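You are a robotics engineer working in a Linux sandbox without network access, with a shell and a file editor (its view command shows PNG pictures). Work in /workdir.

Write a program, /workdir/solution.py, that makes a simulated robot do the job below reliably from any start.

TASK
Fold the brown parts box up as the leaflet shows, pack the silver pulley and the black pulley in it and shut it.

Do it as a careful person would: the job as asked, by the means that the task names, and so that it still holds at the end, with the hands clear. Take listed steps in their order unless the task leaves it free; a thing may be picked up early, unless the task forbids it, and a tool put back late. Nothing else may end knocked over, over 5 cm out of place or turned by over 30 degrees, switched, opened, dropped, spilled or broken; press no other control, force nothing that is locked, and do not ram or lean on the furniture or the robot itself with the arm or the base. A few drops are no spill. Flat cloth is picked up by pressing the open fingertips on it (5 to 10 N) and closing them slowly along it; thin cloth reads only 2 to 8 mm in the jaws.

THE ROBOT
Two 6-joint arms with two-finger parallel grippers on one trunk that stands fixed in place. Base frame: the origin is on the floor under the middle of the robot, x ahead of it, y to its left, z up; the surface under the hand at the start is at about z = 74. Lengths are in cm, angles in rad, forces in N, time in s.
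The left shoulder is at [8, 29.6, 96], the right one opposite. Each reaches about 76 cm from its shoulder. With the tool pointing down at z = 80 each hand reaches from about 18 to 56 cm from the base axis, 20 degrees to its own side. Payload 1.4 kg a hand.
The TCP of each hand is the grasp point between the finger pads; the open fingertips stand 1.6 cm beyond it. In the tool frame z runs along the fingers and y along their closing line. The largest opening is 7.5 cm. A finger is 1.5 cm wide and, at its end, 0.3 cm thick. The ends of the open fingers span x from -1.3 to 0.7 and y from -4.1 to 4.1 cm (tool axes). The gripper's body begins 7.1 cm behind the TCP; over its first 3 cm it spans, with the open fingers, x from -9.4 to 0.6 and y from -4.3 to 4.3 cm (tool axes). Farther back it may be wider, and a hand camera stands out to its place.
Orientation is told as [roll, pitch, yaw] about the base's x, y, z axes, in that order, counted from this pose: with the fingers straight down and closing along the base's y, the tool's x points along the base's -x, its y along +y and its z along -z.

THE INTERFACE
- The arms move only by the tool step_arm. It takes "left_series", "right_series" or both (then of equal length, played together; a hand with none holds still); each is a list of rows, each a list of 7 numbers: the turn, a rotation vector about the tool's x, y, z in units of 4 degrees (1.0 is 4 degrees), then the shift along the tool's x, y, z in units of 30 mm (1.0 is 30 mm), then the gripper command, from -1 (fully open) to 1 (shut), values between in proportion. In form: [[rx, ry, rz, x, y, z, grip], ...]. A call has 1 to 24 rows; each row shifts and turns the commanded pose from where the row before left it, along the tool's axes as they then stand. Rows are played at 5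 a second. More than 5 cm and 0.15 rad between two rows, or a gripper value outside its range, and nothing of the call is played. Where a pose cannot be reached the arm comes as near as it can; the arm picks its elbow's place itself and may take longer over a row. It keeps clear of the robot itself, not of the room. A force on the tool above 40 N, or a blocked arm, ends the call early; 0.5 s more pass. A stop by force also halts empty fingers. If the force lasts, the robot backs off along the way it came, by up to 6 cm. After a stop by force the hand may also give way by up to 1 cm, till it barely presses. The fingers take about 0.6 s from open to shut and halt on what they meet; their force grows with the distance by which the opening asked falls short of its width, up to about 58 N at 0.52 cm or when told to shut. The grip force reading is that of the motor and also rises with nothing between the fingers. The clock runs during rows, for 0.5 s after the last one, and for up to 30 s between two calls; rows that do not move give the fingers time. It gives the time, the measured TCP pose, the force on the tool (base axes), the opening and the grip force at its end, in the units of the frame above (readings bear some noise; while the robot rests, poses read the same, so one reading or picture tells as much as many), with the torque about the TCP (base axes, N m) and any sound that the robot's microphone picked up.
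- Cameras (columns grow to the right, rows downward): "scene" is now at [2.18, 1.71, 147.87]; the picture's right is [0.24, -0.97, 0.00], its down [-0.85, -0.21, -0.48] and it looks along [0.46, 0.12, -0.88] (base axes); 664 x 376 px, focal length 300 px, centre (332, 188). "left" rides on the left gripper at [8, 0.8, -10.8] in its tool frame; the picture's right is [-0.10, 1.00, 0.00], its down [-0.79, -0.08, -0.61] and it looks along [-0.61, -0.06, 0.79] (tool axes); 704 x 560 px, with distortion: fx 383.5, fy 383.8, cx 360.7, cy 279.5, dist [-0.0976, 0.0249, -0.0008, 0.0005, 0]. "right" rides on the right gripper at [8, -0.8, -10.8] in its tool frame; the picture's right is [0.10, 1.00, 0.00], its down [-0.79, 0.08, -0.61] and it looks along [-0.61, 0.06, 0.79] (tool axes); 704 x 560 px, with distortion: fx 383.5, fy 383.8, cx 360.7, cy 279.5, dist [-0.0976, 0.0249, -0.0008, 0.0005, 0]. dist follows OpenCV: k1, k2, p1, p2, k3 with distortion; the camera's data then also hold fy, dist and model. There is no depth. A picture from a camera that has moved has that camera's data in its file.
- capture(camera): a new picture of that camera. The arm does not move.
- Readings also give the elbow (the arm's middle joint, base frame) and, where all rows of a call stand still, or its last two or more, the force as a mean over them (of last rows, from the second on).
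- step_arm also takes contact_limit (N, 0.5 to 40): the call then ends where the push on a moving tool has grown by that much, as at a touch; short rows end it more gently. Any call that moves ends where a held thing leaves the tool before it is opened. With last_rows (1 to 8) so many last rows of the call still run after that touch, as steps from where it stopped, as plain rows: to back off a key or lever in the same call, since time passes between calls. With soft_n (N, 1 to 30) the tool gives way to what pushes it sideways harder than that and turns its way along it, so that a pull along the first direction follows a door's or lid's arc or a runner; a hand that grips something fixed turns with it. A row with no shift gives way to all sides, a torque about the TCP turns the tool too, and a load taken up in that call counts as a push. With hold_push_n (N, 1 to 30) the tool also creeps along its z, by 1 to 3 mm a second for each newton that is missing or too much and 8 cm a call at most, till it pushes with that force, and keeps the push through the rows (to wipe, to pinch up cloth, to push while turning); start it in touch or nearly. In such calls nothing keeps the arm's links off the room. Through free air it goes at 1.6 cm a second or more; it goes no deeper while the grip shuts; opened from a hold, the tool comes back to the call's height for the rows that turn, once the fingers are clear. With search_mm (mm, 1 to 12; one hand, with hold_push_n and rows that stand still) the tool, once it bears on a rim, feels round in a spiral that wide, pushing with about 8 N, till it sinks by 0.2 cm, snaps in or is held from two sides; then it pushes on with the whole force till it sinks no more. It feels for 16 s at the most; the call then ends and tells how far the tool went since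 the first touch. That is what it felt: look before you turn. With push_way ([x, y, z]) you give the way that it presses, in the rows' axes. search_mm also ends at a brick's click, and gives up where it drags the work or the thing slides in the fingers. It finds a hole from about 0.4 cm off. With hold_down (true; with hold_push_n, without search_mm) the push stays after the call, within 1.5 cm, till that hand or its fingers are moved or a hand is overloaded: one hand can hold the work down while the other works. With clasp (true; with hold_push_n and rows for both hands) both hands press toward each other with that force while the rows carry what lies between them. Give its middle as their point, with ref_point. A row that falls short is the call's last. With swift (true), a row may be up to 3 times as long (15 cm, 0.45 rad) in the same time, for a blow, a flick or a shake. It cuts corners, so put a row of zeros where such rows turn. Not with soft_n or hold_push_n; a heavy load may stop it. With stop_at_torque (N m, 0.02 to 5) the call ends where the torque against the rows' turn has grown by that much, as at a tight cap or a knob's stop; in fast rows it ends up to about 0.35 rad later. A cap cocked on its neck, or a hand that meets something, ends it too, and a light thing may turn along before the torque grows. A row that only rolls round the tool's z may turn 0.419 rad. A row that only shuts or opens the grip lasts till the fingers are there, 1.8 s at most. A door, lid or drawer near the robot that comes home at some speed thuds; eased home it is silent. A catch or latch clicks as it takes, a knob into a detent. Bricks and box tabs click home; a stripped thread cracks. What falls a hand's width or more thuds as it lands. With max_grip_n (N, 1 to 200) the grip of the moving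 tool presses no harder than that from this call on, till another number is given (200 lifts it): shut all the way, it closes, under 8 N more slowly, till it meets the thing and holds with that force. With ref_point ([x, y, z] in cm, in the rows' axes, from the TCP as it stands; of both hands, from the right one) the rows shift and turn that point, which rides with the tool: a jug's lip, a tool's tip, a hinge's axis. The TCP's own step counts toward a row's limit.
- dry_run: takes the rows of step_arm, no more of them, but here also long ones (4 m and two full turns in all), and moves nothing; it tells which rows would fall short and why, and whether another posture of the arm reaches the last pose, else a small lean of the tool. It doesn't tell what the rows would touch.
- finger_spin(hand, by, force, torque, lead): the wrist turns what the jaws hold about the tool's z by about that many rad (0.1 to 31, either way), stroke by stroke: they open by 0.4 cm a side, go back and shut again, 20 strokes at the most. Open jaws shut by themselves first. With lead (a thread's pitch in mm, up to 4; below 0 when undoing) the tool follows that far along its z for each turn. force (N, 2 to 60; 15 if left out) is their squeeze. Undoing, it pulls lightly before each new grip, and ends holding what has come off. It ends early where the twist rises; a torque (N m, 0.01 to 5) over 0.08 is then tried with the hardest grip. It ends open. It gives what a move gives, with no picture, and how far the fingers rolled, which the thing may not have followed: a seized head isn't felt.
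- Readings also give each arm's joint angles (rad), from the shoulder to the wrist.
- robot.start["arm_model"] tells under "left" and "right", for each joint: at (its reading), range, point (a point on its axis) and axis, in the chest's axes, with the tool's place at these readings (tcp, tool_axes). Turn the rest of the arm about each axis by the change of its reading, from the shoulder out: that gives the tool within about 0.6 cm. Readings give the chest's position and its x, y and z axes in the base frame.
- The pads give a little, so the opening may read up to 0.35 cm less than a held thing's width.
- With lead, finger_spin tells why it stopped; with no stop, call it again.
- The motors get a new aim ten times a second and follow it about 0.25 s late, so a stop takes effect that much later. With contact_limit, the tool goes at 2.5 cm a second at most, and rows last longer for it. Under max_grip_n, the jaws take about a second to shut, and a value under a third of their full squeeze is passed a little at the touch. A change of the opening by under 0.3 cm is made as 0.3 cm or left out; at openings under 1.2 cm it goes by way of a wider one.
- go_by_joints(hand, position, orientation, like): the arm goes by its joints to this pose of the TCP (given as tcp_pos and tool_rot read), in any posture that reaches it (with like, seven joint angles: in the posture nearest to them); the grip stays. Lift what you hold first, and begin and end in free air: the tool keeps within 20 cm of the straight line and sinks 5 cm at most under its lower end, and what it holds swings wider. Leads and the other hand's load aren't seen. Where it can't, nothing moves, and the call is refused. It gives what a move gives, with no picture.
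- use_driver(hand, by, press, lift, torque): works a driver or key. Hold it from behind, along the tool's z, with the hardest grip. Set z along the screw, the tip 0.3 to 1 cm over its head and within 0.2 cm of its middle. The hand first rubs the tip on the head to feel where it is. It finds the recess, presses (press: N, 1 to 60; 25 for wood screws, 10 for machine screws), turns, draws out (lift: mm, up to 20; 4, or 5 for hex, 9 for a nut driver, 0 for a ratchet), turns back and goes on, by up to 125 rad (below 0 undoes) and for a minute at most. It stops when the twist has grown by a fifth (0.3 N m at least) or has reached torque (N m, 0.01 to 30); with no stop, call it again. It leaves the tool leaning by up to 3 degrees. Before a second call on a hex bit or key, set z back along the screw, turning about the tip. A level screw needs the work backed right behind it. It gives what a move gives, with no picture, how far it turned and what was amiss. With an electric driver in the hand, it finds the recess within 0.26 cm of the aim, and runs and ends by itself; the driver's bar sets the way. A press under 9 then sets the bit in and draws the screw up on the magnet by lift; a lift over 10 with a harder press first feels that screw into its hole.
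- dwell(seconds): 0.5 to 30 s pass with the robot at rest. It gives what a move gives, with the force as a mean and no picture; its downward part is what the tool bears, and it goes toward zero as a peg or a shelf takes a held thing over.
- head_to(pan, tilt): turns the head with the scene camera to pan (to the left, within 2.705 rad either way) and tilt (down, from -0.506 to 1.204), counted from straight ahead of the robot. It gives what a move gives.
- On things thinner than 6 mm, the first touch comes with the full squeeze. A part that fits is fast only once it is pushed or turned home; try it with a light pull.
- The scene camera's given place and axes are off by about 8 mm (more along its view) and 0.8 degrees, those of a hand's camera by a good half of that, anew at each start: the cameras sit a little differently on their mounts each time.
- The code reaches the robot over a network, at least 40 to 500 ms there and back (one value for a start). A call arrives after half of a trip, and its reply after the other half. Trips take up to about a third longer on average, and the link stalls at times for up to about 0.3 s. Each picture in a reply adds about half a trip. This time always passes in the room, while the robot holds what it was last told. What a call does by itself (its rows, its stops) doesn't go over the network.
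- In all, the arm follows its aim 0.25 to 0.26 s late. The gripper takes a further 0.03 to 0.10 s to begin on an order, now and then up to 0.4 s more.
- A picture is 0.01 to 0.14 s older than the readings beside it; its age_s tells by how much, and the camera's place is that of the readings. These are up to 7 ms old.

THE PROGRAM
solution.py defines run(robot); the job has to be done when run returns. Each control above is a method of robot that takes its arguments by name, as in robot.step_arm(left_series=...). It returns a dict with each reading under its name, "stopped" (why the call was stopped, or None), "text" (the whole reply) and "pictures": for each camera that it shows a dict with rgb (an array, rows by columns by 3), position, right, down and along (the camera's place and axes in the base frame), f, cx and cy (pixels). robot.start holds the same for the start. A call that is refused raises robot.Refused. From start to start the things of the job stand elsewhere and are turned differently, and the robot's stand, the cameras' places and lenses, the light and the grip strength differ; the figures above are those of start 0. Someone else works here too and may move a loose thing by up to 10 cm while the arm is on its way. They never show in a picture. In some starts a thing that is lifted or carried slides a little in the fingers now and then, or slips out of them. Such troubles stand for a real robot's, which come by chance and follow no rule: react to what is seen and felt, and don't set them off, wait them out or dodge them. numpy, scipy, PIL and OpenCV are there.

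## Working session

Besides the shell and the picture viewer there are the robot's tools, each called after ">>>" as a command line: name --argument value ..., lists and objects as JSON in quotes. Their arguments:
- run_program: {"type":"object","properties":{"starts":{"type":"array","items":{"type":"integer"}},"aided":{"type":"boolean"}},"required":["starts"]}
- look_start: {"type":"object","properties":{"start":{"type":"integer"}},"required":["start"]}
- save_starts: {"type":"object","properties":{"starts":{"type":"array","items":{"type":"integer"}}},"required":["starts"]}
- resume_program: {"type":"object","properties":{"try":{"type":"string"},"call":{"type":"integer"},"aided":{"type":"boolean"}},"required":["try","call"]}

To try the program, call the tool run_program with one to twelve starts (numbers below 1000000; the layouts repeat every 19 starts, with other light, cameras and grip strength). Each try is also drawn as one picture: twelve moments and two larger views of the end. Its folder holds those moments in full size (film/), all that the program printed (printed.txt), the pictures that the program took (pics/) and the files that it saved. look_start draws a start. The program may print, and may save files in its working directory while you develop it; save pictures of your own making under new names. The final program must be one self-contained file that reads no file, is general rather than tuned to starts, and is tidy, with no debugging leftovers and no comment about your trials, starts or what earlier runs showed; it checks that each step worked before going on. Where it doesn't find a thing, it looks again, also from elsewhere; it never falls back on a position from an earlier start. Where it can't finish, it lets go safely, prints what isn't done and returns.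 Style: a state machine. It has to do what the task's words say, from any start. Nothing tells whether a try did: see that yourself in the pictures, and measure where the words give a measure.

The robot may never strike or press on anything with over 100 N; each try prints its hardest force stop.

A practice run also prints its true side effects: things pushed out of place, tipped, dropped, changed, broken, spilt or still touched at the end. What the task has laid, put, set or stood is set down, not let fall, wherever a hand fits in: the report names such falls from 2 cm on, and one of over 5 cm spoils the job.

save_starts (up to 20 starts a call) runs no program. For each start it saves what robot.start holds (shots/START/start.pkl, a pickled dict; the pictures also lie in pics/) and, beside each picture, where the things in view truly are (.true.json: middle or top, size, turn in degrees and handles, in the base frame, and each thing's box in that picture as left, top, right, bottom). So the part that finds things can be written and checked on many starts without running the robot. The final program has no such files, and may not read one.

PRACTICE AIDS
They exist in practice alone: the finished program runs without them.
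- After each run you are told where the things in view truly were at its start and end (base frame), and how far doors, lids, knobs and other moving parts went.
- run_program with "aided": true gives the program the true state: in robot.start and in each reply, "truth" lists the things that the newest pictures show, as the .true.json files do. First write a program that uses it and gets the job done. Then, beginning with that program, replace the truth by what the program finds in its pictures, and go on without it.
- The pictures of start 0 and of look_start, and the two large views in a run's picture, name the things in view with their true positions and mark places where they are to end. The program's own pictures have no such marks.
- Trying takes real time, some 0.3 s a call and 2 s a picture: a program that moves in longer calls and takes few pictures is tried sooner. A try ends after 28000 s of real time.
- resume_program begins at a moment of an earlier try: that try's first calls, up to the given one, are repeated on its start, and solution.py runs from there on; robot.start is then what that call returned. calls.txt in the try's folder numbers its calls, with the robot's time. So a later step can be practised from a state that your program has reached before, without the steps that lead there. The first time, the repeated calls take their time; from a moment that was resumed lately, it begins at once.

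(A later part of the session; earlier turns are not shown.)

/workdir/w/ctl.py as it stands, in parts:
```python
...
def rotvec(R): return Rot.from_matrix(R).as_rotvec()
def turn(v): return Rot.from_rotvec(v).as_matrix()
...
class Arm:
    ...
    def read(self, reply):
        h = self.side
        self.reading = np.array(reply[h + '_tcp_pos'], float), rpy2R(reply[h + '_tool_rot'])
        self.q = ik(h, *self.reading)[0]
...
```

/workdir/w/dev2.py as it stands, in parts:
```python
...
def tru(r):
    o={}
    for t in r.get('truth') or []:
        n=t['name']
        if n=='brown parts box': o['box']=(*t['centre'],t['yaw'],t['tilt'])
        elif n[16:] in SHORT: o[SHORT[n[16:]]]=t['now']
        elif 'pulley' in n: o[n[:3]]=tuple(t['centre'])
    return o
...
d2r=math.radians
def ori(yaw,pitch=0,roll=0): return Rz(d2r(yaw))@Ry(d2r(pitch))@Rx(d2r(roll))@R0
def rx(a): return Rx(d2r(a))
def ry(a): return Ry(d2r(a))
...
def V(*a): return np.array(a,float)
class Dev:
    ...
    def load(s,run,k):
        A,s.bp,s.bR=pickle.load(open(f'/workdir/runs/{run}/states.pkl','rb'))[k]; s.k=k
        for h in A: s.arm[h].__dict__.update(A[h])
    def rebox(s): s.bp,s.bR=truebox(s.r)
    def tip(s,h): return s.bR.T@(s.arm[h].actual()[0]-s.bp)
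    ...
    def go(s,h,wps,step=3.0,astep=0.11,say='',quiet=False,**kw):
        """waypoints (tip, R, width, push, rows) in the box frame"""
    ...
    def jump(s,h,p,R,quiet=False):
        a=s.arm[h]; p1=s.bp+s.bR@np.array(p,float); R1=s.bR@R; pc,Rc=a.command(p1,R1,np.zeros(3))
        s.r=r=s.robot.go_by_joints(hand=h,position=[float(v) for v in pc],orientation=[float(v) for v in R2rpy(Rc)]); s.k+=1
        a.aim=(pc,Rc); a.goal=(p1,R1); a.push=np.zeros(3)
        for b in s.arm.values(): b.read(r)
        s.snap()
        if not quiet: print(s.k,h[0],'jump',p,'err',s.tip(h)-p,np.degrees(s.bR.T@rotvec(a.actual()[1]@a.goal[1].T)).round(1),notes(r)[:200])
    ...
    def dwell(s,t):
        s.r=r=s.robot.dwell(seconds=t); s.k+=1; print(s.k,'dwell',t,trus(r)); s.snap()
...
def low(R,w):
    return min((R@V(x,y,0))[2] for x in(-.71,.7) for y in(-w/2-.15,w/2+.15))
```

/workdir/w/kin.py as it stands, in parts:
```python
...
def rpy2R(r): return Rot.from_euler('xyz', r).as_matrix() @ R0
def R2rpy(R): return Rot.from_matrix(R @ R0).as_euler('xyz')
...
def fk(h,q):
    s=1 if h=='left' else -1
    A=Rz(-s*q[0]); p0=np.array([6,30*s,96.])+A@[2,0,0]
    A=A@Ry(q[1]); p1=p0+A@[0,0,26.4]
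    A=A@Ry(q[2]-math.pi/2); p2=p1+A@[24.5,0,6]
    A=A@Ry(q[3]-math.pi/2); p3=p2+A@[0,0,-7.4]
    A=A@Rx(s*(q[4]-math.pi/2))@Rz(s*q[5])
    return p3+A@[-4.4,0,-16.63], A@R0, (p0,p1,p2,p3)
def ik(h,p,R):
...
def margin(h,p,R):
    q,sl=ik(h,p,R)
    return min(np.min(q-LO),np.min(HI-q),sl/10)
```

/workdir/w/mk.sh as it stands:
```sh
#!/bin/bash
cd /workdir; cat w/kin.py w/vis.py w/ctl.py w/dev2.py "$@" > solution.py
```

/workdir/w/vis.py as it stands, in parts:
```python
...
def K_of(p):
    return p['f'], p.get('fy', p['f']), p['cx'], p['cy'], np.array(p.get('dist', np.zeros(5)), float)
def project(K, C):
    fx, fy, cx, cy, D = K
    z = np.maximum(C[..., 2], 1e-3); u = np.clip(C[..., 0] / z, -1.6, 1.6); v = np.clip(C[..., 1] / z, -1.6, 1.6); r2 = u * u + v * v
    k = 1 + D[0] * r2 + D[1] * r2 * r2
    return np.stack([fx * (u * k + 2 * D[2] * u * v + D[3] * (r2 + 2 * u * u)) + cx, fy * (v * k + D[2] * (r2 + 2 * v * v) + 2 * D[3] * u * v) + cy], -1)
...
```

```bash
cd /workdir; cat > w/e.py <<'E'
def run(robot):
    d=Dev(robot); d.load('021_start6',61); h='right'
    a=d.arm[h]; p=d.tip(h); R=d.bR.T@a.goal[1]
    d.go(h,[(p+V(7,0,0),R,5,V(0,0,0),4),(p+V(7,0,5),R,5)]); 
    H=ori(-25,-25); hp=V(-4,-1,.3-low(H,7.5))
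    d.go('left',[(hp,H,7.5,V(0,0,0)),(hp+V(0,0,8),H),(V(-12,20,12),H)]); d.dwell(5)
    th0=tru(d.r)['RS']
    def pose(th,r=1.0):
        Q=ry(90-th); return V(9.15,-4,.15)+Q@V(0,0,r), Q@ori(90)
    d.jump(h,pose(80,7)[0],pose(80)[1])
    d.go(h,[(*pose(80,7),5),(*pose(80,2),5),(*pose(80),5,V(0,0,0),3)])
    d.go(h,[(*pose(80),0,V(0,0,-2),5)],max_grip_n=25)
    for th in (90,105,120,135):
        d.go(h,[(*pose(th),0,V(0,0,-4),3),(*pose(th),0,V(0,0,-4),1)],say=str(th))
        d.go(h,[(*pose(th-25),0,V(0,0,-2),3),(*pose(th-25),5,V(0,0,0),3)],say='open')
        d.go(h,[(*pose(th-25),0,V(0,0,-2),5)],quiet=True)
    d.go(h,[(*pose(135),0,V(0,0,-4),3),(*pose(135),0,V(0,0,-4),1)]); d.dwell(20)
    d.go(h,[(*pose(100),0,V(0,0,-2),3),(*pose(100),5,V(0,0,0),3),(*pose(100,7),5)],say='open'); d.dwell(10); d.dwell(30)
E
w/mk.sh w/e.py
```

```text
(no output)
```

>>> resume_program --try "021_start6" --call 61 --aided true

```text
start 6: the program ran to its end; ended at 208 s after 23 calls; force stops 1, the hardest at 40 N; side effects: none; picture: runs/022_start6/film.png
truly, at the start (base frame, cm): brown parts box middle [34.8, 3.3, 74.1], turned -19.0 degrees; silver pulley middle [51.8, -10.0, 75.3], turned 134.0 degrees; brown parts box inside top [34.9, 3.5, 74.3], turned -19.0 degrees; black pulley middle [29.3, -18.9, 75.3], turned 109.0 degrees; brown parts box left back ear middle [27.6, 16.4, 74.1], turned to 0.0 degrees (shut 90.0, open 0.0); brown parts box back wall middle [38.1, 12.9, 74.1], turned to -0.0 degrees (shut 90.0, open 0.0); brown parts box left side middle [24.3, 6.9, 74.1], turned to 0.0 degrees (shut 90.0, open 0.0); brown parts box left lid wing middle [31.7, 25.5, 74.1], turned to 0.0 degrees (shut 90.0, open 0.0); brown parts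 box lid middle [41.2, 22.0, 74.1], turned to 0.0 degrees (shut 90.0, open 0.0); brown parts box inner wall middle [30.1, -10.5, 74.1], turned to 0.0 degrees (shut 90.0, open 0.0); brown parts box right back ear middle [48.6, 9.3, 74.1], turned to 0.0 degrees (shut 90.0, open 0.0); brown parts box left front ear middle [21.0, -2.8, 74.1], turned to 0.0 degrees (shut 90.0, open 0.0); brown parts box wall top middle [30.8, -8.4, 74.1], turned to 0.0 degrees (shut 90.0, open 0.0); brown parts box front wall middle [31.6, -6.3, 74.1], turned to -0.0 degrees (shut 90.0, open 0.0); brown parts box right side middle [45.3, -0.3, 74.1], turned to 0.0 degrees (shut 90.0, open 0.0); brown parts box right lid wing middle [50.9, 19.0, 74.1], turned to 0.0 degrees (shut 90.0, open 0.0)
truly, at the end (base frame, cm): brown parts box middle [32.6, 1.9, 74.2], turned -16.0 degrees; silver pulley middle [51.8, -10.0, 75.3], turned 134.0 degrees; brown parts box inside top [32.7, 2.1, 74.3], turned -16.0 degrees; black pulley middle [29.3, -18.9, 75.3], turned 109.0 degrees; brown parts box right side middle [41.9, -0.8, 76.1], turned to 76.1 degrees (shut 90.0, open 0.0); brown parts box right front ear middle [39.0, -10.6, 76.0], turned to 0.0 degrees (shut 90.0, open 0.0); brown parts box front wall middle [29.8, -7.8, 74.2], turned to 0.2 degrees (shut 90.0, open 0.0); brown parts box left lid wing middle [28.5, 23.9, 74.2], turned to 0.3 degrees (shut 90.0, open 0.0); brown parts box wall top middle [29.1, -10.0, 74.2], turned to -0.0 degrees (shut 90.0, open 0.0); brown parts box right back ear middle [44.7, 8.8, 76.0], turned to 0.0 degrees (shut 90.0, open 0.0); brown parts box inner wall middle [28.5, -12.2, 74.2], turned to 0.0 degrees (shut 90.0, open 0.0); brown parts box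 lid middle [38.2, 20.8, 74.2], turned to -0.0 degrees (shut 90.0, open 0.0); brown parts box lid flap middle [40.7, 29.6, 74.1], turned to 0.0 degrees (shut 90.0, open 0.0); brown parts box back wall middle [35.5, 11.6, 74.2], turned to 0.0 degrees (shut 90.0, open 0.0); brown parts box left back ear middle [24.8, 14.6, 74.2], turned to 1.0 degrees (shut 90.0, open 0.0); brown parts box left side middle [22.0, 5.0, 74.2], turned to 0.5 degrees (shut 90.0, open 0.0)
truly, parts that move: brown parts box left back ear turns from 90 (shut) to 0 (open) degrees: 0 at the start, 0 to 1.4 on the way, 1 at the end; brown parts box back wall turns from 90 (shut) to 0 (open) degrees: -0 at the start, -0 to -0 on the way, 0 at the end; brown parts box left side turns from 90 (shut) to 0 (open) degrees: 0 at the start, 0 to 0.5 on the way, 0.5 at the end; brown parts box left lid wing turns from 90 (shut) to 0 (open) degrees: 0 at the start, 0 to 0.3 on the way, 0.3 at the end; brown parts box lid turns from 90 (shut) to 0 (open) degrees: 0 at the start, 0 to 0 on the way, -0 at the end; brown parts box inner wall turns from 90 (shut) to 0 (open) degrees: 0 at the start, 0 to 0 on the way, 0 at the end; brown parts box right back ear turns from 90 (shut) to 0 (open) degrees: 0 at the start, 0 to 0 on the way, 0 at the end; brown parts box left front ear turns from 90 (shut) to 0 (open) degrees: 0 at the start, 0 to 0 on the way, 0 at the end
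62 r  to [13.36 -4.19  8.58] err [-4.   -0.89 -1.36] [-3.9  8.9  0.5] F [6.6 0.4 3.6] w5.0 g0.0 RS=41 B(34.7,3.4,74.1,-19.0,0)
63 l  to [-12.  20.  12.] err [ 0.14  0.13 -0.11] [0.  0.1 0.3] F [-0.5 -0.1  1.3] w7.5 g0.1 RS=41 B(34.7,3.4,74.2,-19.0,0)
64 dwell 5 RS=41 B(34.7,3.4,74.2,-19.0,0)
65 r jump [10.37 -4.    7.04] err [0.06 0.03 0.16] [0.5 0.  0.2] 
66 r  to [ 9.32 -4.    1.13] err [0.28 0.12 0.44] [ 0.6 -0.   0.2] F [-0.2  0.1 -1.6] w5.0 g0.0 RS=41 B(34.7,3.4,74.2,-19.0,0)
67 r  to [ 9.32 -4.    1.13] err [ 0.18 -0.11 -0.52] [-0.   0.1 -0.1] F [-0.2  0.  -0.4] w2.2 g0.6 RS=41 B(33.9,3.8,74.2,-21.0,0)
68 r 90 to [ 9.15 -4.    1.15] err [-0.6  -0.16  0.07] [-0.2  2.1 -0.4] F [ 1.2  0.2 -4.6] w0.2 g22.5 RS=87 B(34.2,3.5,74.2,-19.0,0)
MARGIN right [ 9.57 -4.    1.06] -0.08
MARGIN right [ 9.57 -4.    1.06] -0.08
   NOTE stopped in row 6 (right hand): the force on the tool passed its limit at 40 N (the readings are from after the stop); the commanded pose is now the measured one
69 r open to [ 9.57 -4.    1.06] err [1.2  2.07 1.06] [0. 0. 0.] F [0. 0. 0.] w3.3 g0.0 RS=43 B(33.9,3.2,74.2,-19.0,0)
MARGIN right [ 9.57 -4.    1.06] -0.08
71 r 105 to [ 8.89 -4.    1.12] err [-0.68 -0.64 -1.69] [-0.9  3.5  1.6] F [-0.4 -0.2  3.1] w0.2 g25.9 RS=102 LBE=1 B(34.9,2.9,74.1,-18.0,0)
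72 r open to [ 9.32 -4.    1.13] err [-0.96 -0.89 -0.58] [-1.8  1.9  2.1] F [1.1 0.8 2.2] w5.0 g0.1 RS=51 LBE=1 B(33.6,2.1,74.2,-18.0,0)
74 r 120 to [ 8.65 -4.    1.02] err [-0.5  -1.18 -0.63] [-1.8  2.   0.8] F [-0.5  0.3 -1.4] w0.2 g25.3 RS=117 LBE=1 B(33.3,1.8,74.1,-17.0,0)
75 r open to [ 9.06 -4.    1.15] err [-0.37 -1.04 -0.71] [-2.   1.2  1.9] F [-0.2  0.7  2.5] w5.0 g0.0 RS=60 LBE=1 B(33.1,1.9,74.2,-17.0,0)
77 r 135 to [ 8.44 -4.    0.86] err [-0.55 -0.63 -0.15] [-1.1  4.3  2.4] F [-0.4 -0.3 -0.1] w0.9 g28.8 RS=116 LBE=1 B(32.7,2.0,74.1,-15.0,0)
78 r open to [ 8.81 -4.    1.09] err [ 0.34 -0.7   0.13] [-1.3 -0.7  2. ] F [-1.4  0.   0.1] w5.0 g0.1 RS=64 LBE=1 B(32.2,2.2,74.1,-17.0,0)
80 r  to [ 8.44 -4.    0.86] err [-0.54 -0.84 -0.32] [-1.   3.4  1.8] F [-0.6 -0.4 -0.6] w0.3 g25.4 RS=127 LBE=1 B(33.0,1.9,74.1,-16.0,0)
81 dwell 20 RS=128 LBE=1 B(33.0,1.9,74.1,-16.0,0)
82 r open to [ 7.93 -4.    7.04] err [-0.13 -1.27 -1.11] [-2.7  1.   1.7] F [-1.1  0.9  4.1] w5.0 g0.1 RS=76 LBE=1 B(32.6,1.9,74.2,-16.0,0)
83 dwell 10 RS=76 LBE=1 B(32.6,1.9,74.2,-16.0,0)
84 dwell 30 RS=76 LBE=1 B(32.6,1.9,74.2,-16.0,0)
```

```bash
cd /workdir; cat > w/e.py <<'E'
def run(robot):
    d=Dev(robot); d.load('022_start6',84); h='right'; d.rebox()
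    def pose(th,r=1.0):
        Q=ry(90-th); return V(9.15,-3,.15)+Q@V(0,0,r), Q@ori(90)
    d.jump(h,pose(85,7)[0],pose(85)[1])
    for th,ts in ((130,[30,30]),(130,[30,30,30,30]),(145,[]),(145,[30])):
        d.go(h,[(*pose(88,7),4),(*pose(88,2),4),(*pose(88),4,V(0,0,0),3),(*pose(88),0,V(0,0,-2),5)],max_grip_n=25,quiet=True)
        d.go(h,[(*pose(th),0,V(0,0,-4),3),(*pose(th),0,V(0,0,-4),1)],say=str(th))
        for t in ts: d.dwell(t)
        d.go(h,[(*pose(92),0,V(0,0,-2),3),(*pose(92),5,V(0,0,0),3),(*pose(92,7),5)],say='open'); d.rebox()
E
w/mk.sh w/e.py
```

```text
(no output)
```

>>> resume_program --try "022_start6" --call 84 --aided true

```text
start 6: the program ran to its end; ended at 461 s after 20 calls; force stops 1, the hardest at 40 N; side effects: none; picture: runs/023_start6/film.png
truly, at the start (base frame, cm): brown parts box middle [34.8, 3.3, 74.1], turned -19.0 degrees; silver pulley middle [51.8, -10.0, 75.3], turned 134.0 degrees; brown parts box inside top [34.9, 3.5, 74.3], turned -19.0 degrees; black pulley middle [29.3, -18.9, 75.3], turned 109.0 degrees; brown parts box left back ear middle [27.6, 16.4, 74.1], turned to 0.0 degrees (shut 90.0, open 0.0); brown parts box back wall middle [38.1, 12.9, 74.1], turned to -0.0 degrees (shut 90.0, open 0.0); brown parts box left side middle [24.3, 6.9, 74.1], turned to 0.0 degrees (shut 90.0, open 0.0); brown parts box left lid wing middle [31.7, 25.5, 74.1], turned to 0.0 degrees (shut 90.0, open 0.0); brown parts box lid middle [41.2, 22.0, 74.1], turned to 0.0 degrees (shut 90.0, open 0.0); brown parts box inner wall middle [30.1, -10.5, 74.1], turned to 0.0 degrees (shut 90.0, open 0.0); brown parts box right back ear middle [48.6, 9.3, 74.1], turned to 0.0 degrees (shut 90.0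, open 0.0); brown parts box left front ear middle [21.0, -2.8, 74.1], turned to 0.0 degrees (shut 90.0, open 0.0); brown parts box wall top middle [30.8, -8.4, 74.1], turned to 0.0 degrees (shut 90.0, open 0.0); brown parts box front wall middle [31.6, -6.3, 74.1], turned to -0.0 degrees (shut 90.0, open 0.0); brown parts box right side middle [45.3, -0.3, 74.1], turned to 0.0 degrees (shut 90.0, open 0.0); brown parts box right lid wing middle [50.9, 19.0, 74.1], turned to 0.0 degrees (shut 90.0, open 0.0)
truly, at the end (base frame, cm): brown parts box middle [30.9, 1.5, 74.2], turned -12.0 degrees; silver pulley middle [51.8, -10.0, 75.3], turned 134.0 degrees; brown parts box inside top [31.0, 1.7, 74.3], turned -12.0 degrees; black pulley middle [29.3, -18.9, 75.3], turned 109.0 degrees; brown parts box right side middle [40.1, -0.4, 76.1], turned to 84.9 degrees (shut 90.0, open 0.0); brown parts box right front ear middle [38.3, -10.5, 76.1], turned to -7.1 degrees (shut 90.0, open 0.0); brown parts box front wall middle [28.9, -8.4, 74.2], turned to 0.6 degrees (shut 90.0, open 0.0); brown parts box left lid wing middle [25.1, 23.2, 74.2], turned to 0.3 degrees (shut 90.0, open 0.0); brown parts box right back ear middle [42.4, 9.4, 76.1], turned to -7.0 degrees (shut 90.0, open 0.0); brown parts box wall top middle [28.4, -10.6, 74.2], turned to 0.0 degrees (shut 90.0, open 0.0); brown parts box lid flap middle [36.9, 29.8, 74.2], turned to 0.0 degrees (shut 90.0, open 0.0); brown parts box lid middle [35.0, 20.8, 74.1], turned to 0.2 degrees (shut 90.0, open 0.0); brown parts box inner wall middle [27.9, -12.8, 74.2], turned to -0.0 degrees (shut 90.0, open 0.0); brown parts box back wall middle [33.0, 11.4, 74.2], turned to -0.2 degrees (shut 90.0, open 0.0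); brown parts box left back ear middle [22.1, 13.6, 74.2], turned to 0.9 degrees (shut 90.0, open 0.0); brown parts box right lid wing middle [45.0, 19.0, 74.2], turned to 0.1 degrees (shut 90.0, open 0.0)
truly, parts that move: brown parts box left back ear turns from 90 (shut) to 0 (open) degrees: 0 at the start, 0 to 1.4 on the way, 0.9 at the end; brown parts box back wall turns from 90 (shut) to 0 (open) degrees: -0 at the start, -0.2 to -0 on the way, -0.2 at the end; brown parts box left side turns from 90 (shut) to 0 (open) degrees: 0 at the start, 0 to 0.5 on the way, 0.5 at the end; brown parts box left lid wing turns from 90 (shut) to 0 (open) degrees: 0 at the start, 0 to 0.3 on the way, 0.3 at the end; brown parts box lid turns from 90 (shut) to 0 (open) degrees: 0 at the start, 0 to 0.2 on the way, 0.2 at the end; brown parts box inner wall turns from 90 (shut) to 0 (open) degrees: 0 at the start, 0 to 0 on the way, -0 at the end; brown parts box right back ear turns from 90 (shut) to 0 (open) degrees: 0 at the start, -18.1 to 0 on the way, -7 at the end; brown parts box left front ear turns from 90 (shut) to 0 (open) degrees: 0 at the start, 0 to 0.2 on the way, 0.2 at the end
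85 r jump [ 9.76 -3.    7.12] err [0.   0.06 0.09] [ 0.  -0.3  0.3] 
87 r 130 to [ 8.51 -3.    0.92] err [-0.06 -0.24 -0.13] [-0.2  1.1 -0.2] F [-0.3  0.4 -2.5] w0.2 g24.9 RS=128 LBE=1 B(32.5,1.9,74.1,-16.0,0)
88 dwell 30 RS=129 LBE=1 B(32.5,1.9,74.1,-16.0,0)
89 dwell 30 RS=129 LBE=1 B(32.4,1.9,74.1,-16.0,0)
90 r open to [ 8.91 -3.    7.15] err [ 0.1 -0.1 -0.3] [-0.5  0.3  0.1] F [-0.1  0.3  1. ] w5.0 g0.0 RS=76 LBE=1 B(32.3,1.9,74.2,-15.0,0)
92 r 130 to [ 8.51 -3.    0.92] err [-0.1  -0.18 -0.18] [-0.3  1.3  0. ] F [-0.3  0.4 -2.3] w0.2 g24.4 RS=128 B(31.9,1.8,74.1,-15.0,0)
93 dwell 30 RS=128 B(31.9,1.8,74.1,-15.0,0)
94 dwell 30 RS=128 B(31.9,1.8,74.1,-15.0,0)
95 dwell 30 RS=128 B(31.9,1.8,74.1,-15.0,0)
96 dwell 30 RS=128 B(31.9,1.8,74.1,-15.0,0)
97 r open to [ 8.91 -3.    7.15] err [-0.27 -0.03 -0.47] [-0.5 -0.   0.1] F [-0.  -0.2  1.4] w5.0 g0.0 RS=76 B(31.8,1.8,74.2,-15.0,0)
99 r 145 to [ 8.33 -3.    0.72] err [-0.1  -0.07  0.11] [ 0.3  1.6 -0.2] F [ 0.3  0.8 -2.4] w0.3 g26.7 RS=140 RFE=-5 RBE=-5 B(31.4,1.7,74.1,-14.0,0)
100 r open to [ 8.91 -3.    7.15] err [-0.08 -0.29 -0.51] [-0.5  0.1 -0.1] F [-0.4 -0.   2. ] w5.0 g0.0 RS=80 RFE=-1 RBE=-1 B(31.3,1.6,74.2,-13.0,0)
102 r 145 to [ 8.33 -3.    0.72] err [-0.04 -0.17  0.07] [-0.1  1.2 -0.3] F [ 0.3  1.  -2.8] w0.3 g22.9 RS=141 RFE=-15 RBE=-15 B(31.0,1.6,74.1,-12.0,0)
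103 dwell 30 RS=142 RFE=-18 RBE=-18 B(31.0,1.6,74.1,-12.0,0)
104 r open to [ 8.91 -3.    7.15] err [-0.18 -0.18 -0.33] [-0.5 -0.   0.5] F [-0.2 -0.1  1.1] w5.0 g0.1 RS=85 RFE=-7 RBE=-7 B(30.9,1.5,74.2,-12.0,0)
```

```bash
cd /workdir; cat > w/e.py <<'E'
def run(robot):
    rng=np.random.default_rng(0); out=[]; r=robot.start
    cur={h:(np.array(r[h+'_tcp_pos']),rpy2R(r[h+'_tool_rot'])) for h in('left','right')}
    def rows(h,poses):
        pa,Ra=cur[h]; o=[]
        for p,R in poses:
            o.append([float(v) for v in (*(rotvec(Ra.T@R)/d2r(4)),*(Ra.T@(p-pa)/3),0)]); pa,Ra=p,R
        return o
    def sample(h,xr,yr,bias):
        s=1 if h=='left' else -1
        while 1:
            R=rx(-s*rng.uniform(-30+bias,45))@ry(rng.uniform(-45,45))@ori(s*rng.uniform(-140,50))
            p=V(rng.uniform(*xr),s*rng.uniform(*yr),rng.uniform(76,82))
            if margin(h,p,R)>.12 and R[2,2]<-.65: return p,R
    t0=time.time()
    for i in range(500):
        p,R=sample('left',(17,36),(-8,30),0)
        q=robot.dry_run(left_series=rows('left',[(V(36,20,88),R),(p,R)])); out.append(('body',(p,R),q['text']))
    for i in range(900):
        a=sample('left',(30,46),(-4,14),20); b=sample('right',(30,46),(-4,14),20)
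        if a[0][1]<b[0][1]+2: continue
        q=robot.dry_run(left_series=rows('left',[(V(33,25,88),a[1]),a]),right_series=rows('right',[(V(33,-25,88),b[1]),b])); out.append(('pair',(a,b),q['text']))
    pickle.dump(out,open('dry.pkl','wb')); print(len(out),time.time()-t0)
E
w/mk.sh w/e.py
```

```text
(no output)
```

>>> run_program --starts '[6]'

```text
start 6: the program ran to its end; ended at 222 s after 1280 calls; force stops 0; side effects: none; picture: runs/024_start6/film.png
truly, at the start (base frame, cm): brown parts box middle [34.8, 3.3, 74.1], turned -19.0 degrees; silver pulley middle [51.8, -10.0, 75.3], turned 134.0 degrees; brown parts box inside top [34.9, 3.5, 74.3], turned -19.0 degrees; black pulley middle [29.3, -18.9, 75.3], turned 109.0 degrees; brown parts box left back ear middle [27.6, 16.4, 74.1], turned to 0.0 degrees (shut 90.0, open 0.0); brown parts box back wall middle [38.1, 12.9, 74.1], turned to -0.0 degrees (shut 90.0, open 0.0); brown parts box left side middle [24.3, 6.9, 74.1], turned to 0.0 degrees (shut 90.0, open 0.0); brown parts box left lid wing middle [31.7, 25.5, 74.1], turned to 0.0 degrees (shut 90.0, open 0.0); brown parts box lid middle [41.2, 22.0, 74.1], turned to 0.0 degrees (shut 90.0, open 0.0); brown parts box inner wall middle [30.1, -10.5, 74.1], turned to 0.0 degrees (shut 90.0, open 0.0); brown parts box right back ear middle [48.6, 9.3, 74.1], turned to 0.0 degrees (shut 90.0, open 0.0); brown parts box left front ear middle [21.0, -2.8, 74.1], turned to 0.0 degrees (shut 90.0, open 0.0); brown parts box wall top middle [30.8, -8.4, 74.1], turned to 0.0 degrees (shut 90.0, open 0.0); brown parts box front wall middle [31.6, -6.3, 74.1], turned to -0.0 degrees (shut 90.0, open 0.0); brown parts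 box right side middle [45.3, -0.3, 74.1], turned to 0.0 degrees (shut 90.0, open 0.0); brown parts box right lid wing middle [50.9, 19.0, 74.1], turned to 0.0 degrees (shut 90.0, open 0.0)
truly, at the end (base frame, cm): brown parts box middle [34.8, 3.3, 74.1], turned -19.0 degrees; silver pulley middle [51.8, -10.0, 75.3], turned 134.0 degrees; brown parts box inside top [34.9, 3.5, 74.3], turned -19.0 degrees; black pulley middle [29.3, -18.9, 75.3], turned 109.0 degrees; brown parts box left back ear middle [27.6, 16.4, 74.1], turned to 0.0 degrees (shut 90.0, open 0.0); brown parts box back wall middle [38.1, 12.9, 74.1], turned to -0.0 degrees (shut 90.0, open 0.0); brown parts box left side middle [24.3, 6.9, 74.1], turned to 0.0 degrees (shut 90.0, open 0.0); brown parts box left lid wing middle [31.7, 25.5, 74.1], turned to 0.0 degrees (shut 90.0, open 0.0); brown parts box lid middle [41.2, 22.0, 74.1], turned to 0.0 degrees (shut 90.0, open 0.0); brown parts box inner wall middle [30.1, -10.5, 74.1], turned to 0.0 degrees (shut 90.0, open 0.0); brown parts box right back ear middle [48.6, 9.3, 74.1], turned to 0.0 degrees (shut 90.0, open 0.0); brown parts box left front ear middle [21.0, -2.8, 74.1], turned to 0.0 degrees (shut 90.0, open 0.0); brown parts box wall top middle [30.8, -8.4, 74.1], turned to 0.0 degrees (shut 90.0, open 0.0); brown parts box front wall middle [31.6, -6.3, 74.1], turned to -0.0 degrees (shut 90.0, open 0.0); brown parts box right side middle [45.3, -0.3, 74.1], turned to 0.0 degrees (shut 90.0, open 0.0); brown parts box right lid wing middle [50.9, 19.0, 74.1], turned to 0.0 degrees (shut 90.0, open 0.0)
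truly, parts that move: brown parts box left back ear turns from 90 (shut) to 0 (open) degrees: 0 at the start, 0 to 0 on the way, 0 at the end; brown parts box back wall turns from 90 (shut) to 0 (open) degrees: -0 at the start, -0 to -0 on the way, -0 at the end; brown parts box left side turns from 90 (shut) to 0 (open) degrees: 0 at the start, 0 to 0 on the way, 0 at the end; brown parts box left lid wing turns from 90 (shut) to 0 (open) degrees: 0 at the start, 0 to 0 on the way, 0 at the end; brown parts box lid turns from 90 (shut) to 0 (open) degrees: 0 at the start, 0 to 0 on the way, 0 at the end; brown parts box inner wall turns from 90 (shut) to 0 (open) degrees: 0 at the start, 0 to 0 on the way, 0 at the end; brown parts box right back ear turns from 90 (shut) to 0 (open) degrees: 0 at the start, 0 to 0 on the way, 0 at the end; brown parts box left front ear turns from 90 (shut) to 0 (open) degrees: 0 at the start, 0 to 0 on the way, 0 at the end
1280 211.64676451683044
```

```bash
cd /workdir; python3 -c "
import pickle,re,collections,glob
o=pickle.load(open(glob.glob('runs/024*/dry.pkl')[0],'rb'))
c=collections.Counter((k,re.sub(r'[-\d.]+','#',t)) for k,_,t in o)
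for k,v in c.most_common(14): print(v,k)
"
```

```text
540 ('pair', 'every row is in reach')
272 ('body', 'every row is in reach')
79 ('pair', 'left hand would fall short: row # (row #: the arm would meet the other arm; short by # cm and # rad; another posture of the arm reaches the last pose)\nright hand would fall short: row # (row #: the arm would meet the other arm; short by # cm and # rad; another posture of the arm reaches the last pose)')
67 ('body', "left hand would fall short: row # (row #: the arm would meet the robot's body; short by # cm and # rad; no clear posture reaches the last pose from here; it does with the tool turned by [#, #, #] rad about the base axes)")
63 ('body', "left hand would fall short: row # (row #: the arm would meet the robot's body; short by # cm and # rad; no clear posture reaches the last pose from here)")
31 ('body', 'left hand would fall short: row # (row #: joint # at its end (# is at the shoulder); short by # cm and # rad; another posture of the arm reaches the last pose)')
30 ('body', 'left hand would fall short: row #, # (row #: joint # at its end (# is at the shoulder); short by # cm and # rad; another posture of the arm reaches the last pose)')
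30 ('pair', 'right hand would fall short: row #, # (row #: joint # at its end (# is at the shoulder); short by # cm and # rad; another posture of the arm reaches the last pose)')
22 ('pair', 'left hand would fall short: row #, # (row #: joint # at its end (# is at the shoulder); short by # cm and # rad; another posture of the arm reaches the last pose)')
20 ('pair', 'left hand would fall short: row # (row #: the arm would meet the other arm; short by # cm and # rad; another posture of the arm reaches the last pose)\nright hand would fall short: row # (row #: the arm would meet the other arm; short by # cm and # rad; no clear posture reaches the last pose from here; it does with the tool turned by [#, #, #] rad about the base axes)')
18 ('body', 'left hand would fall short: row # (row #: the arm would meet the other arm; short by # cm and # rad; no clear posture reaches the last pose from here; it does with the tool turned by [#, #, #] rad about the base axes)')
18 ('pair', 'left hand would fall short: row # (row #: joint # at its end (# is at the shoulder); short by # cm and # rad; another posture of the arm reaches the last pose)')
16 ('pair', 'left hand would fall short: row # (row #: the arm would meet the other arm; short by # cm and # rad; another posture of the arm reaches the last pose)')
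15 ('pair', 'right hand would fall short: row # (row #: joint # at its end (# is at the shoulder); short by # cm and # rad; another posture of the arm reaches the last pose)')
```

```bash
cd /workdir; cat > w/fitcol.py <<'E'
import pickle,re,glob
exec(open('/workdir/w/kin.py').read())
from scipy.optimize import minimize
np.set_printoptions(precision=2,suppress=True,linewidth=200)
o=pickle.load(open(glob.glob('runs/024*/dry.pkl')[0],'rb'))
def geo(h,p,R):
    q,_=ik(h,p,R); _,_,(p0,p1,p2,p3)=fk(h,q); return p,R,np.array([p1+(p2-p1)*.5,p1+(p2-p1)*.75,p2,(p2+p3)/2,p3])
def pack(L): return [np.array([g[i] for g in L]) for i in range(3)]
B=[(geo('left',*a),"robot's body" in t) for k,a,t in o if k=='body' and 'joint' not in t and 'other arm' not in t and 'row 1' not in t]
P=[(geo('left',*a[0]),geo('right',*a[1]),'other arm' in t) for k,a,t in o if k=='pair' and 'joint' not in t and 'body' not in t and 'row 1' not in t]
GB=pack([b[0] for b in B]); yB=np.array([b[1] for b in B]); GL=pack([b[0] for b in P]); GR=pack([b[1] for b in P]); yP=np.array([b[2] for b in P])
print(len(B),yB.sum(),len(P),yP.sum())
# tool spheres x,y,z,r
S0=np.array([[-1,1.5,-1,1.5],[-3,2.5,-5,2],[-1.5,3,-8.5,2],[-7.5,3,-8.5,2],[-4.4,0,-13,3.5],[8,0,-11,2.5],[3,0,-13,1.5]],float)
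x0=np.r_[S0.ravel(),3.5,3.5,3.5,3.5,3.5,16,90,.5]
def sph(G,x):
    S=x[:28].reshape(7,4); S=np.r_[S,S[:4]*[1,-1,1,1]]
    c=G[0][:,None]+np.einsum('nij,kj->nki',G[1],S[:,:3])
    return np.concatenate([c,G[2]],1),np.r_[S[:,3],x[28:33]]
def dist(x):
    c,r=sph(GB,x); dx=c[...,0]-x[33]; dz=np.abs(c[...,2]-x[34])-x[35]
    db=(np.hypot(np.maximum(dx,0),np.maximum(dz,0))+np.minimum(np.maximum(dx,dz),0)-r).min(1)
    a,r=sph(GL,x); b,_=sph(GR,x); dp=(np.linalg.norm(a[:,:,None]-b[:,None],axis=-1)-r[:,None]-r[None]).reshape(len(a),-1).min(1)
    return db,dp
def loss(x):
    db,dp=dist(x); return np.logaddexp(0,np.where(yB,db,-db)/.3).sum()+np.logaddexp(0,np.where(yP,dp,-dp)/.3).sum()+.15*((x-x0)**2).sum()
r=minimize(loss,x0,method='L-BFGS-B',options=dict(maxiter=150)); x=r.x
print(x[:28].reshape(7,4),x[28:]); db,dp=dist(x)
print('body wrong',np.sort(db[(db<0)!=yB]),'pair wrong',np.sort(dp[(dp<0)!=yP])); np.save('w/col.npy',x)
E
time python3 w/fitcol.py
```

```text
402 130 662 122
[[ -0.4    1.    -0.39   1.19]
 [ -4.47   1.73  -5.44   1.03]
 [ -2.13   4.88  -6.69   1.34]
 [ -6.83   4.81  -9.3    0.15]
 [ -6.24   1.21 -17.13   5.43]
 [ 10.12   1.46 -10.9   -0.31]
 [  2.35   0.47 -12.92   1.33]] [ 3.5   3.5   4.09  3.37  3.43 17.59 83.51  2.78]
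body wrong [-1.72 -1.68 -0.53 -0.38 -0.2  -0.18 -0.15 -0.14 -0.02  0.03  0.03  0.04  0.06  0.08  0.2   0.24  0.68  0.92] pair wrong [-0.86 -0.82 -0.58 -0.47 -0.43 -0.42 -0.42 -0.4  -0.3   0.25  0.34  0.39  0.51  0.51  0.67  0.93  1.18  1.48  1.95  3.23]
real	2m56.645s
user	2m21.536s
sys	0m43.904s
```

```bash
cd /workdir; cat > w/rect2.py <<'E'
import pickle,sys
for f in ('kin','vis'): exec(open(f'/workdir/w/{f}.py').read())
from PIL import Image,ImageDraw
S=3.4; X0,X1,Y0,Y1=8,85,-42,62
xs=np.arange(X1,X0,-1/S); ys=np.arange(Y1,Y0,-1/S); P=np.stack([*np.meshgrid(xs,ys,indexing='ij'),np.full((len(xs),len(ys)),74.)],-1)
im=Image.new('RGB',(len(ys)*5,len(xs)*4))
for s in range(19):
    p=pickle.load(open(f'shots/{s}/start.pkl','rb'))['pictures']['scene']
    Rw=np.array([p['right'],p['down'],p['along']]); px=project(K_of(p),(P-p['position'])@Rw.T)
    t=Image.fromarray(cv2.remap(p['rgb'],px[...,0].astype('f4'),px[...,1].astype('f4'),cv2.INTER_LINEAR)); d=ImageDraw.Draw(t)
    for x in (20,40,60): d.line([(0,(X1-x)*S),(999,(X1-x)*S)],fill=(255,255,0))
    for y in (-20,0,20,40): d.line([((Y1-y)*S,0),((Y1-y)*S,999)],fill=(0,255,255) if y==0 else (255,255,0))
    d.text((3,3),str(s),fill=(255,0,0)); im.paste(t,((s%5)*len(ys),(s//5)*len(xs)))
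im.save('w/a.png')
E
python3 w/rect2.py
```

```text
(no output)
```

View /workdir/w/a.png

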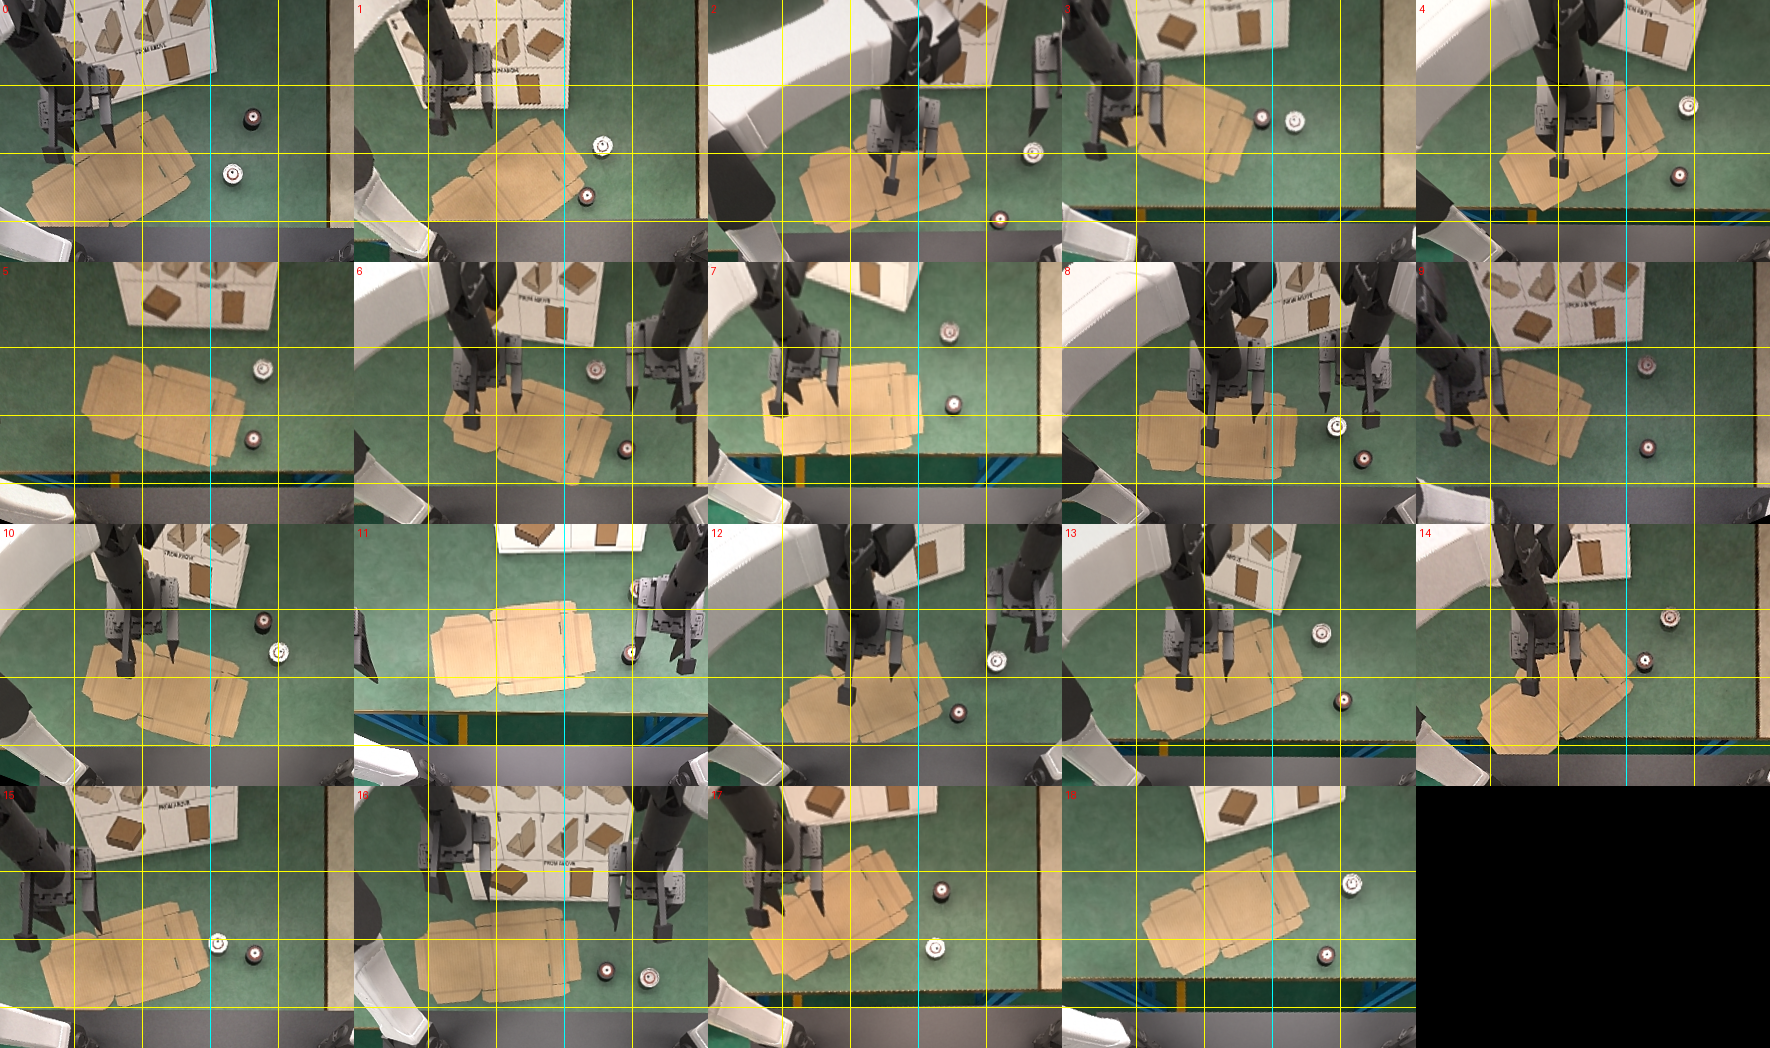

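```bash
cd /workdir; cat > w/prim.py <<'E'
Z=V(0,0,1)
class Crease:
    def __init__(s,c,u,L,flip,pitch=0,gap=.35):
        s.c=V(*c,0); s.u=V(*u,0); s.L=L; s.a=7.5-gap-L; s.ax=np.cross(s.u,Z)
        s.R=ori(math.degrees(math.atan2(u[1],u[0]))-90+180*flip,pitch); s.dz=-low(s.R,0)
    def pose(s,rho,w):
        Q=turn(s.ax*d2r(rho)); return s.c-s.a*s.u+Z*.3+Q@(s.u*w/2+Z*s.dz), Q@s.R
    def w_edge(s,rho,h0=0.1):
        r=d2r(rho); return s.a*math.cos(r)+math.sqrt(s.L**2-(s.a*math.sin(r)+h0)**2)
    def w_face(s,rho,th):
        r=d2r(rho); t=d2r(th); return s.a*math.cos(r)+s.a*math.sin(r)/math.tan(t-r)+.15/math.sin(t-r)
def fold(d,h,k,th,rmax=40,F=20,G=14,hold=8,step=4,quiet=False,rows=2):
    f=V(0,0,-F); p,R=k.pose(-2.3,7.5)
    d.go(h,[(p+Z*5,R,7.5),(p+Z*1,R,7.5),(p,R,7.5,f*0,3),(p,R,7.5,f,4)],max_grip_n=200,quiet=quiet)
    d.go(h,[(*k.pose(-2.3,7.15),0,f,1),(*k.pose(-2.3,7.15),0,f,3)],max_grip_n=G,quiet=quiet)
    wend=k.w_face(rmax,th); rho=0
    while rho<rmax:
        rho=min(rmax,rho+step); w=min(k.w_edge(rho),d.r[h+'_width'])
        d.go(h,[(*k.pose(rho,w),wend,f,rows)],say=f'rho {rho}',quiet=quiet)
    d.go(h,[(*k.pose(rmax,wend),wend,f,4)],say='end'); d.dwell(hold)
    d.go(h,[(*k.pose(rmax*.5,5),6,f,5),(*k.pose(0,7),7,f*.3,5),(k.pose(0,7)[0]+Z*6,k.R,7)],max_grip_n=200,say='off')
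E
cat > w/e.py <<'E'
def run(robot):
    d=Dev(robot); d.load('011_start6',27); h='right'
    k=Crease((9.15,-4),(1,0),3.92,1); print(R2rpy(k.R))
    p,R=k.pose(0,7.5); d.jump(h,p+Z*8,R)
    fold(d,h,k,135)
E
sed -i 's#w/dev2.py#w/dev2.py w/prim.py#' w/mk.sh; w/mk.sh w/e.py
```

```text
(no output)
```

>>> resume_program --try "011_start6" --call 27 --aided true

```text
start 6: the program ran to its end; ended at 72 s after 16 calls; force stops 0; side effects: none; picture: runs/025_start6/film.png
truly, at the start (base frame, cm): brown parts box middle [34.8, 3.3, 74.1], turned -19.0 degrees; silver pulley middle [51.8, -10.0, 75.3], turned 134.0 degrees; brown parts box inside top [34.9, 3.5, 74.3], turned -19.0 degrees; black pulley middle [29.3, -18.9, 75.3], turned 109.0 degrees; brown parts box left back ear middle [27.6, 16.4, 74.1], turned to 0.0 degrees (shut 90.0, open 0.0); brown parts box back wall middle [38.1, 12.9, 74.1], turned to -0.0 degrees (shut 90.0, open 0.0); brown parts box left side middle [24.3, 6.9, 74.1], turned to 0.0 degrees (shut 90.0, open 0.0); brown parts box left lid wing middle [31.7, 25.5, 74.1], turned to 0.0 degrees (shut 90.0, open 0.0); brown parts box lid middle [41.2, 22.0, 74.1], turned to 0.0 degrees (shut 90.0, open 0.0); brown parts box inner wall middle [30.1, -10.5, 74.1], turned to 0.0 degrees (shut 90.0, open 0.0); brown parts box right back ear middle [48.6, 9.3, 74.1], turned to 0.0 degrees (shut 90.0, open 0.0); brown parts box left front ear middle [21.0, -2.8, 74.1], turned to 0.0 degrees (shut 90.0, open 0.0); brown parts box wall top middle [30.8, -8.4, 74.1], turned to 0.0 degrees (shut 90.0, open 0.0); brown parts box front wall middle [31.6, -6.3, 74.1], turned to -0.0 degrees (shut 90.0, open 0.0);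 brown parts box right side middle [45.3, -0.3, 74.1], turned to 0.0 degrees (shut 90.0, open 0.0); brown parts box right lid wing middle [50.9, 19.0, 74.1], turned to 0.0 degrees (shut 90.0, open 0.0)
truly, at the end (base frame, cm): brown parts box middle [34.9, 3.3, 74.2], turned -19.0 degrees; silver pulley middle [51.8, -10.0, 75.3], turned 134.0 degrees; brown parts box inside top [35.0, 3.4, 74.3], turned -19.0 degrees; black pulley middle [29.3, -18.9, 75.3], turned 109.0 degrees; brown parts box right side middle [45.4, -0.3, 74.3], turned to 3.9 degrees (shut 90.0, open 0.0); brown parts box right front ear middle [42.1, -10.0, 74.3], turned to 0.0 degrees (shut 90.0, open 0.0); brown parts box front wall middle [31.7, -6.3, 74.2], turned to 0.0 degrees (shut 90.0, open 0.0); brown parts box wall top middle [30.9, -8.5, 74.2], turned to -0.0 degrees (shut 90.0, open 0.0); brown parts box inner wall middle [30.2, -10.6, 74.2], turned to -0.0 degrees (shut 90.0, open 0.0); brown parts box right back ear middle [48.6, 9.2, 74.3], turned to 0.0 degrees (shut 90.0, open 0.0); brown parts box back wall middle [38.2, 12.9, 74.1], turned to -0.0 degrees (shut 90.0, open 0.0); brown parts box lid flap middle [44.2, 30.6, 74.1], turned to 0.0 degrees (shut 90.0, open 0.0); brown parts box left side middle [24.4, 6.8, 74.2], turned to 0.0 degrees (shut 90.0, open 0.0); brown parts box left front ear middle [21.1, -2.9, 74.2], turned to 0.0 degrees (shut 90.0, open 0.0); brown parts box left lid wing middle [31.7, 25.5, 74.2], turned to 0.0 degrees (shut 90.0, open 0.0); brown parts box lid middle [41.2, 22.0, 74.1], turned to 0.0 degrees (shut 90.0, open 0.0)
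truly, parts that move: brown parts box left back ear turns from 90 (shut) to 0 (open) degrees: 0 at the start, 0 to 0 on the way, 0 at the end; brown parts box back wall turns from 90 (shut) to 0 (open) degrees: -0 at the start, -0 to -0 on the way, -0 at the end; brown parts box left side turns from 90 (shut) to 0 (open) degrees: 0 at the start, 0 to 0 on the way, 0 at the end; brown parts box left lid wing turns from 90 (shut) to 0 (open) degrees: 0 at the start, 0 to 0 on the way, 0 at the end; brown parts box lid turns from 90 (shut) to 0 (open) degrees: 0 at the start, 0 to 0 on the way, 0 at the end; brown parts box inner wall turns from 90 (shut) to 0 (open) degrees: 0 at the start, 0 to 0 on the way, -0 at the end; brown parts box right back ear turns from 90 (shut) to 0 (open) degrees: 0 at the start, 0 to 0 on the way, 0 at the end; brown parts box left front ear turns from 90 (shut) to 0 (open) degrees: 0 at the start, 0 to 0 on the way, 0 at the end
[0.   0.   1.57]
28 r jump [ 9.67 -4.    8.3 ] err [-0.2   0.13  0.16] [ 0.1 -0.   0.2] 
29 r  to [ 9.67 -4.    0.15] err [-0.24 -0.04 -0.44] [-0.1  0.1 -0.1] F [ -0.   -0.4 -18.5] w7.4 g0.0  B(34.8,3.3,74.1,-19.0,0)
30 r  to [ 9.49 -4.    0.16] err [-0.03 -0.01 -0.45] [0.  0.3 0.1] F [ -0.1  -0.1 -18.4] w6.8 g15.4  B(34.9,3.3,74.1,-19.0,0)
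31 r rho 4 to [ 9.33 -4.    0.54] err [-0.07  0.08 -0.51] [1.1 2.1 0.3] F [ -0.1  -0.2 -17.6] w6.8 g13.8 RS=8 B(34.9,3.3,74.1,-19.0,0)
32 r rho 8 to [ 9.28 -4.    0.77] err [-0.07  0.08 -0.5 ] [1.1 2.4 0.3] F [ -0.2  -0.1 -17.3] w6.7 g10.9 RS=15 B(34.9,3.3,74.1,-19.0,0)
33 r rho 12 to [ 9.22 -4.    1.  ] err [-0.67  0.01 -0.67] [0.6 2.5 0.1] F [  0.2  -0.5 -17.4] w5.0 g0.0 RS=4 B(34.9,3.3,74.1,-19.0,0)
34 r rho 16 to [ 8.33 -4.    0.99] err [-0.8  -0.08 -0.75] [0.1 2.6 0. ] F [  0.4  -0.4 -17.6] w2.6 g0.1 RS=4 B(35.0,3.2,74.1,-19.0,0)
35 r rho 20 to [ 7.14 -4.    0.74] err [ 0.29 -0.01 -0.36] [0.3 1.2 0. ] F [ -1.1   0.2 -16.9] w2.6 g0.0 RS=4 B(35.0,3.2,74.1,-19.0,0)
36 r rho 24 to [ 7.1  -4.    0.82] err [ 0.27 -0.04 -0.36] [ 0.1  0.9 -0.1] F [ -1.3   0.1 -17. ] w2.6 g0.1 RS=4 B(35.0,3.2,74.1,-19.0,0)
37 r rho 28 to [ 7.06 -4.    0.91] err [ 0.28 -0.01 -0.32] [-0.   0.7  0. ] F [ -1.3   0.2 -17.4] w2.6 g0.1 RS=4 B(35.0,3.2,74.1,-19.0,0)
38 r rho 32 to [ 7.01 -4.    0.98] err [ 0.3  -0.05 -0.33] [-0.   0.7  0.1] F [ -1.6   0.1 -17.3] w2.6 g0.1 RS=4 B(35.0,3.2,74.1,-19.0,0)
39 r rho 36 to [ 6.96 -4.    1.05] err [ 0.27 -0.05 -0.32] [0.1 1.1 0.1] F [ -1.9   0.  -16.9] w2.5 g0.0 RS=4 B(35.0,3.2,74.1,-19.0,0)
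40 r rho 40 to [ 6.89 -4.    1.12] err [ 0.3  -0.03 -0.3 ] [ 0.2  1.1 -0.1] F [ -2.    0.1 -17. ] w2.5 g0.0 RS=4 B(35.0,3.2,74.1,-19.0,0)
41 r end to [ 6.86 -4.    1.09] err [ 0.3  -0.04 -0.26] [ 0.1  1.2 -0. ] F [ -2.    0.1 -17. ] w2.5 g0.1 RS=4 B(35.0,3.2,74.1,-19.0,0)
42 dwell 8 RS=4 B(35.0,3.2,74.1,-19.0,0)
43 r off to [ 9.42 -4.    6.3 ] err [-0.13 -0.29 -0.41] [-0.9  0.  -0.1] F [-0.1  0.3  1.3] w7.1 g0.0 RS=4 B(34.9,3.3,74.2,-19.0,0)
```

```bash
cd /workdir; cat > w/e.py <<'E'
def run(robot):
    d=Dev(robot); d.load('025_start6',43); h='right'; d.rebox()
    k=Crease((9.15,-4),(1,0),3.92,1)
    fold(d,h,k,135,G=16,step=5)
E
w/mk.sh w/e.py
```

```text
(no output)
```

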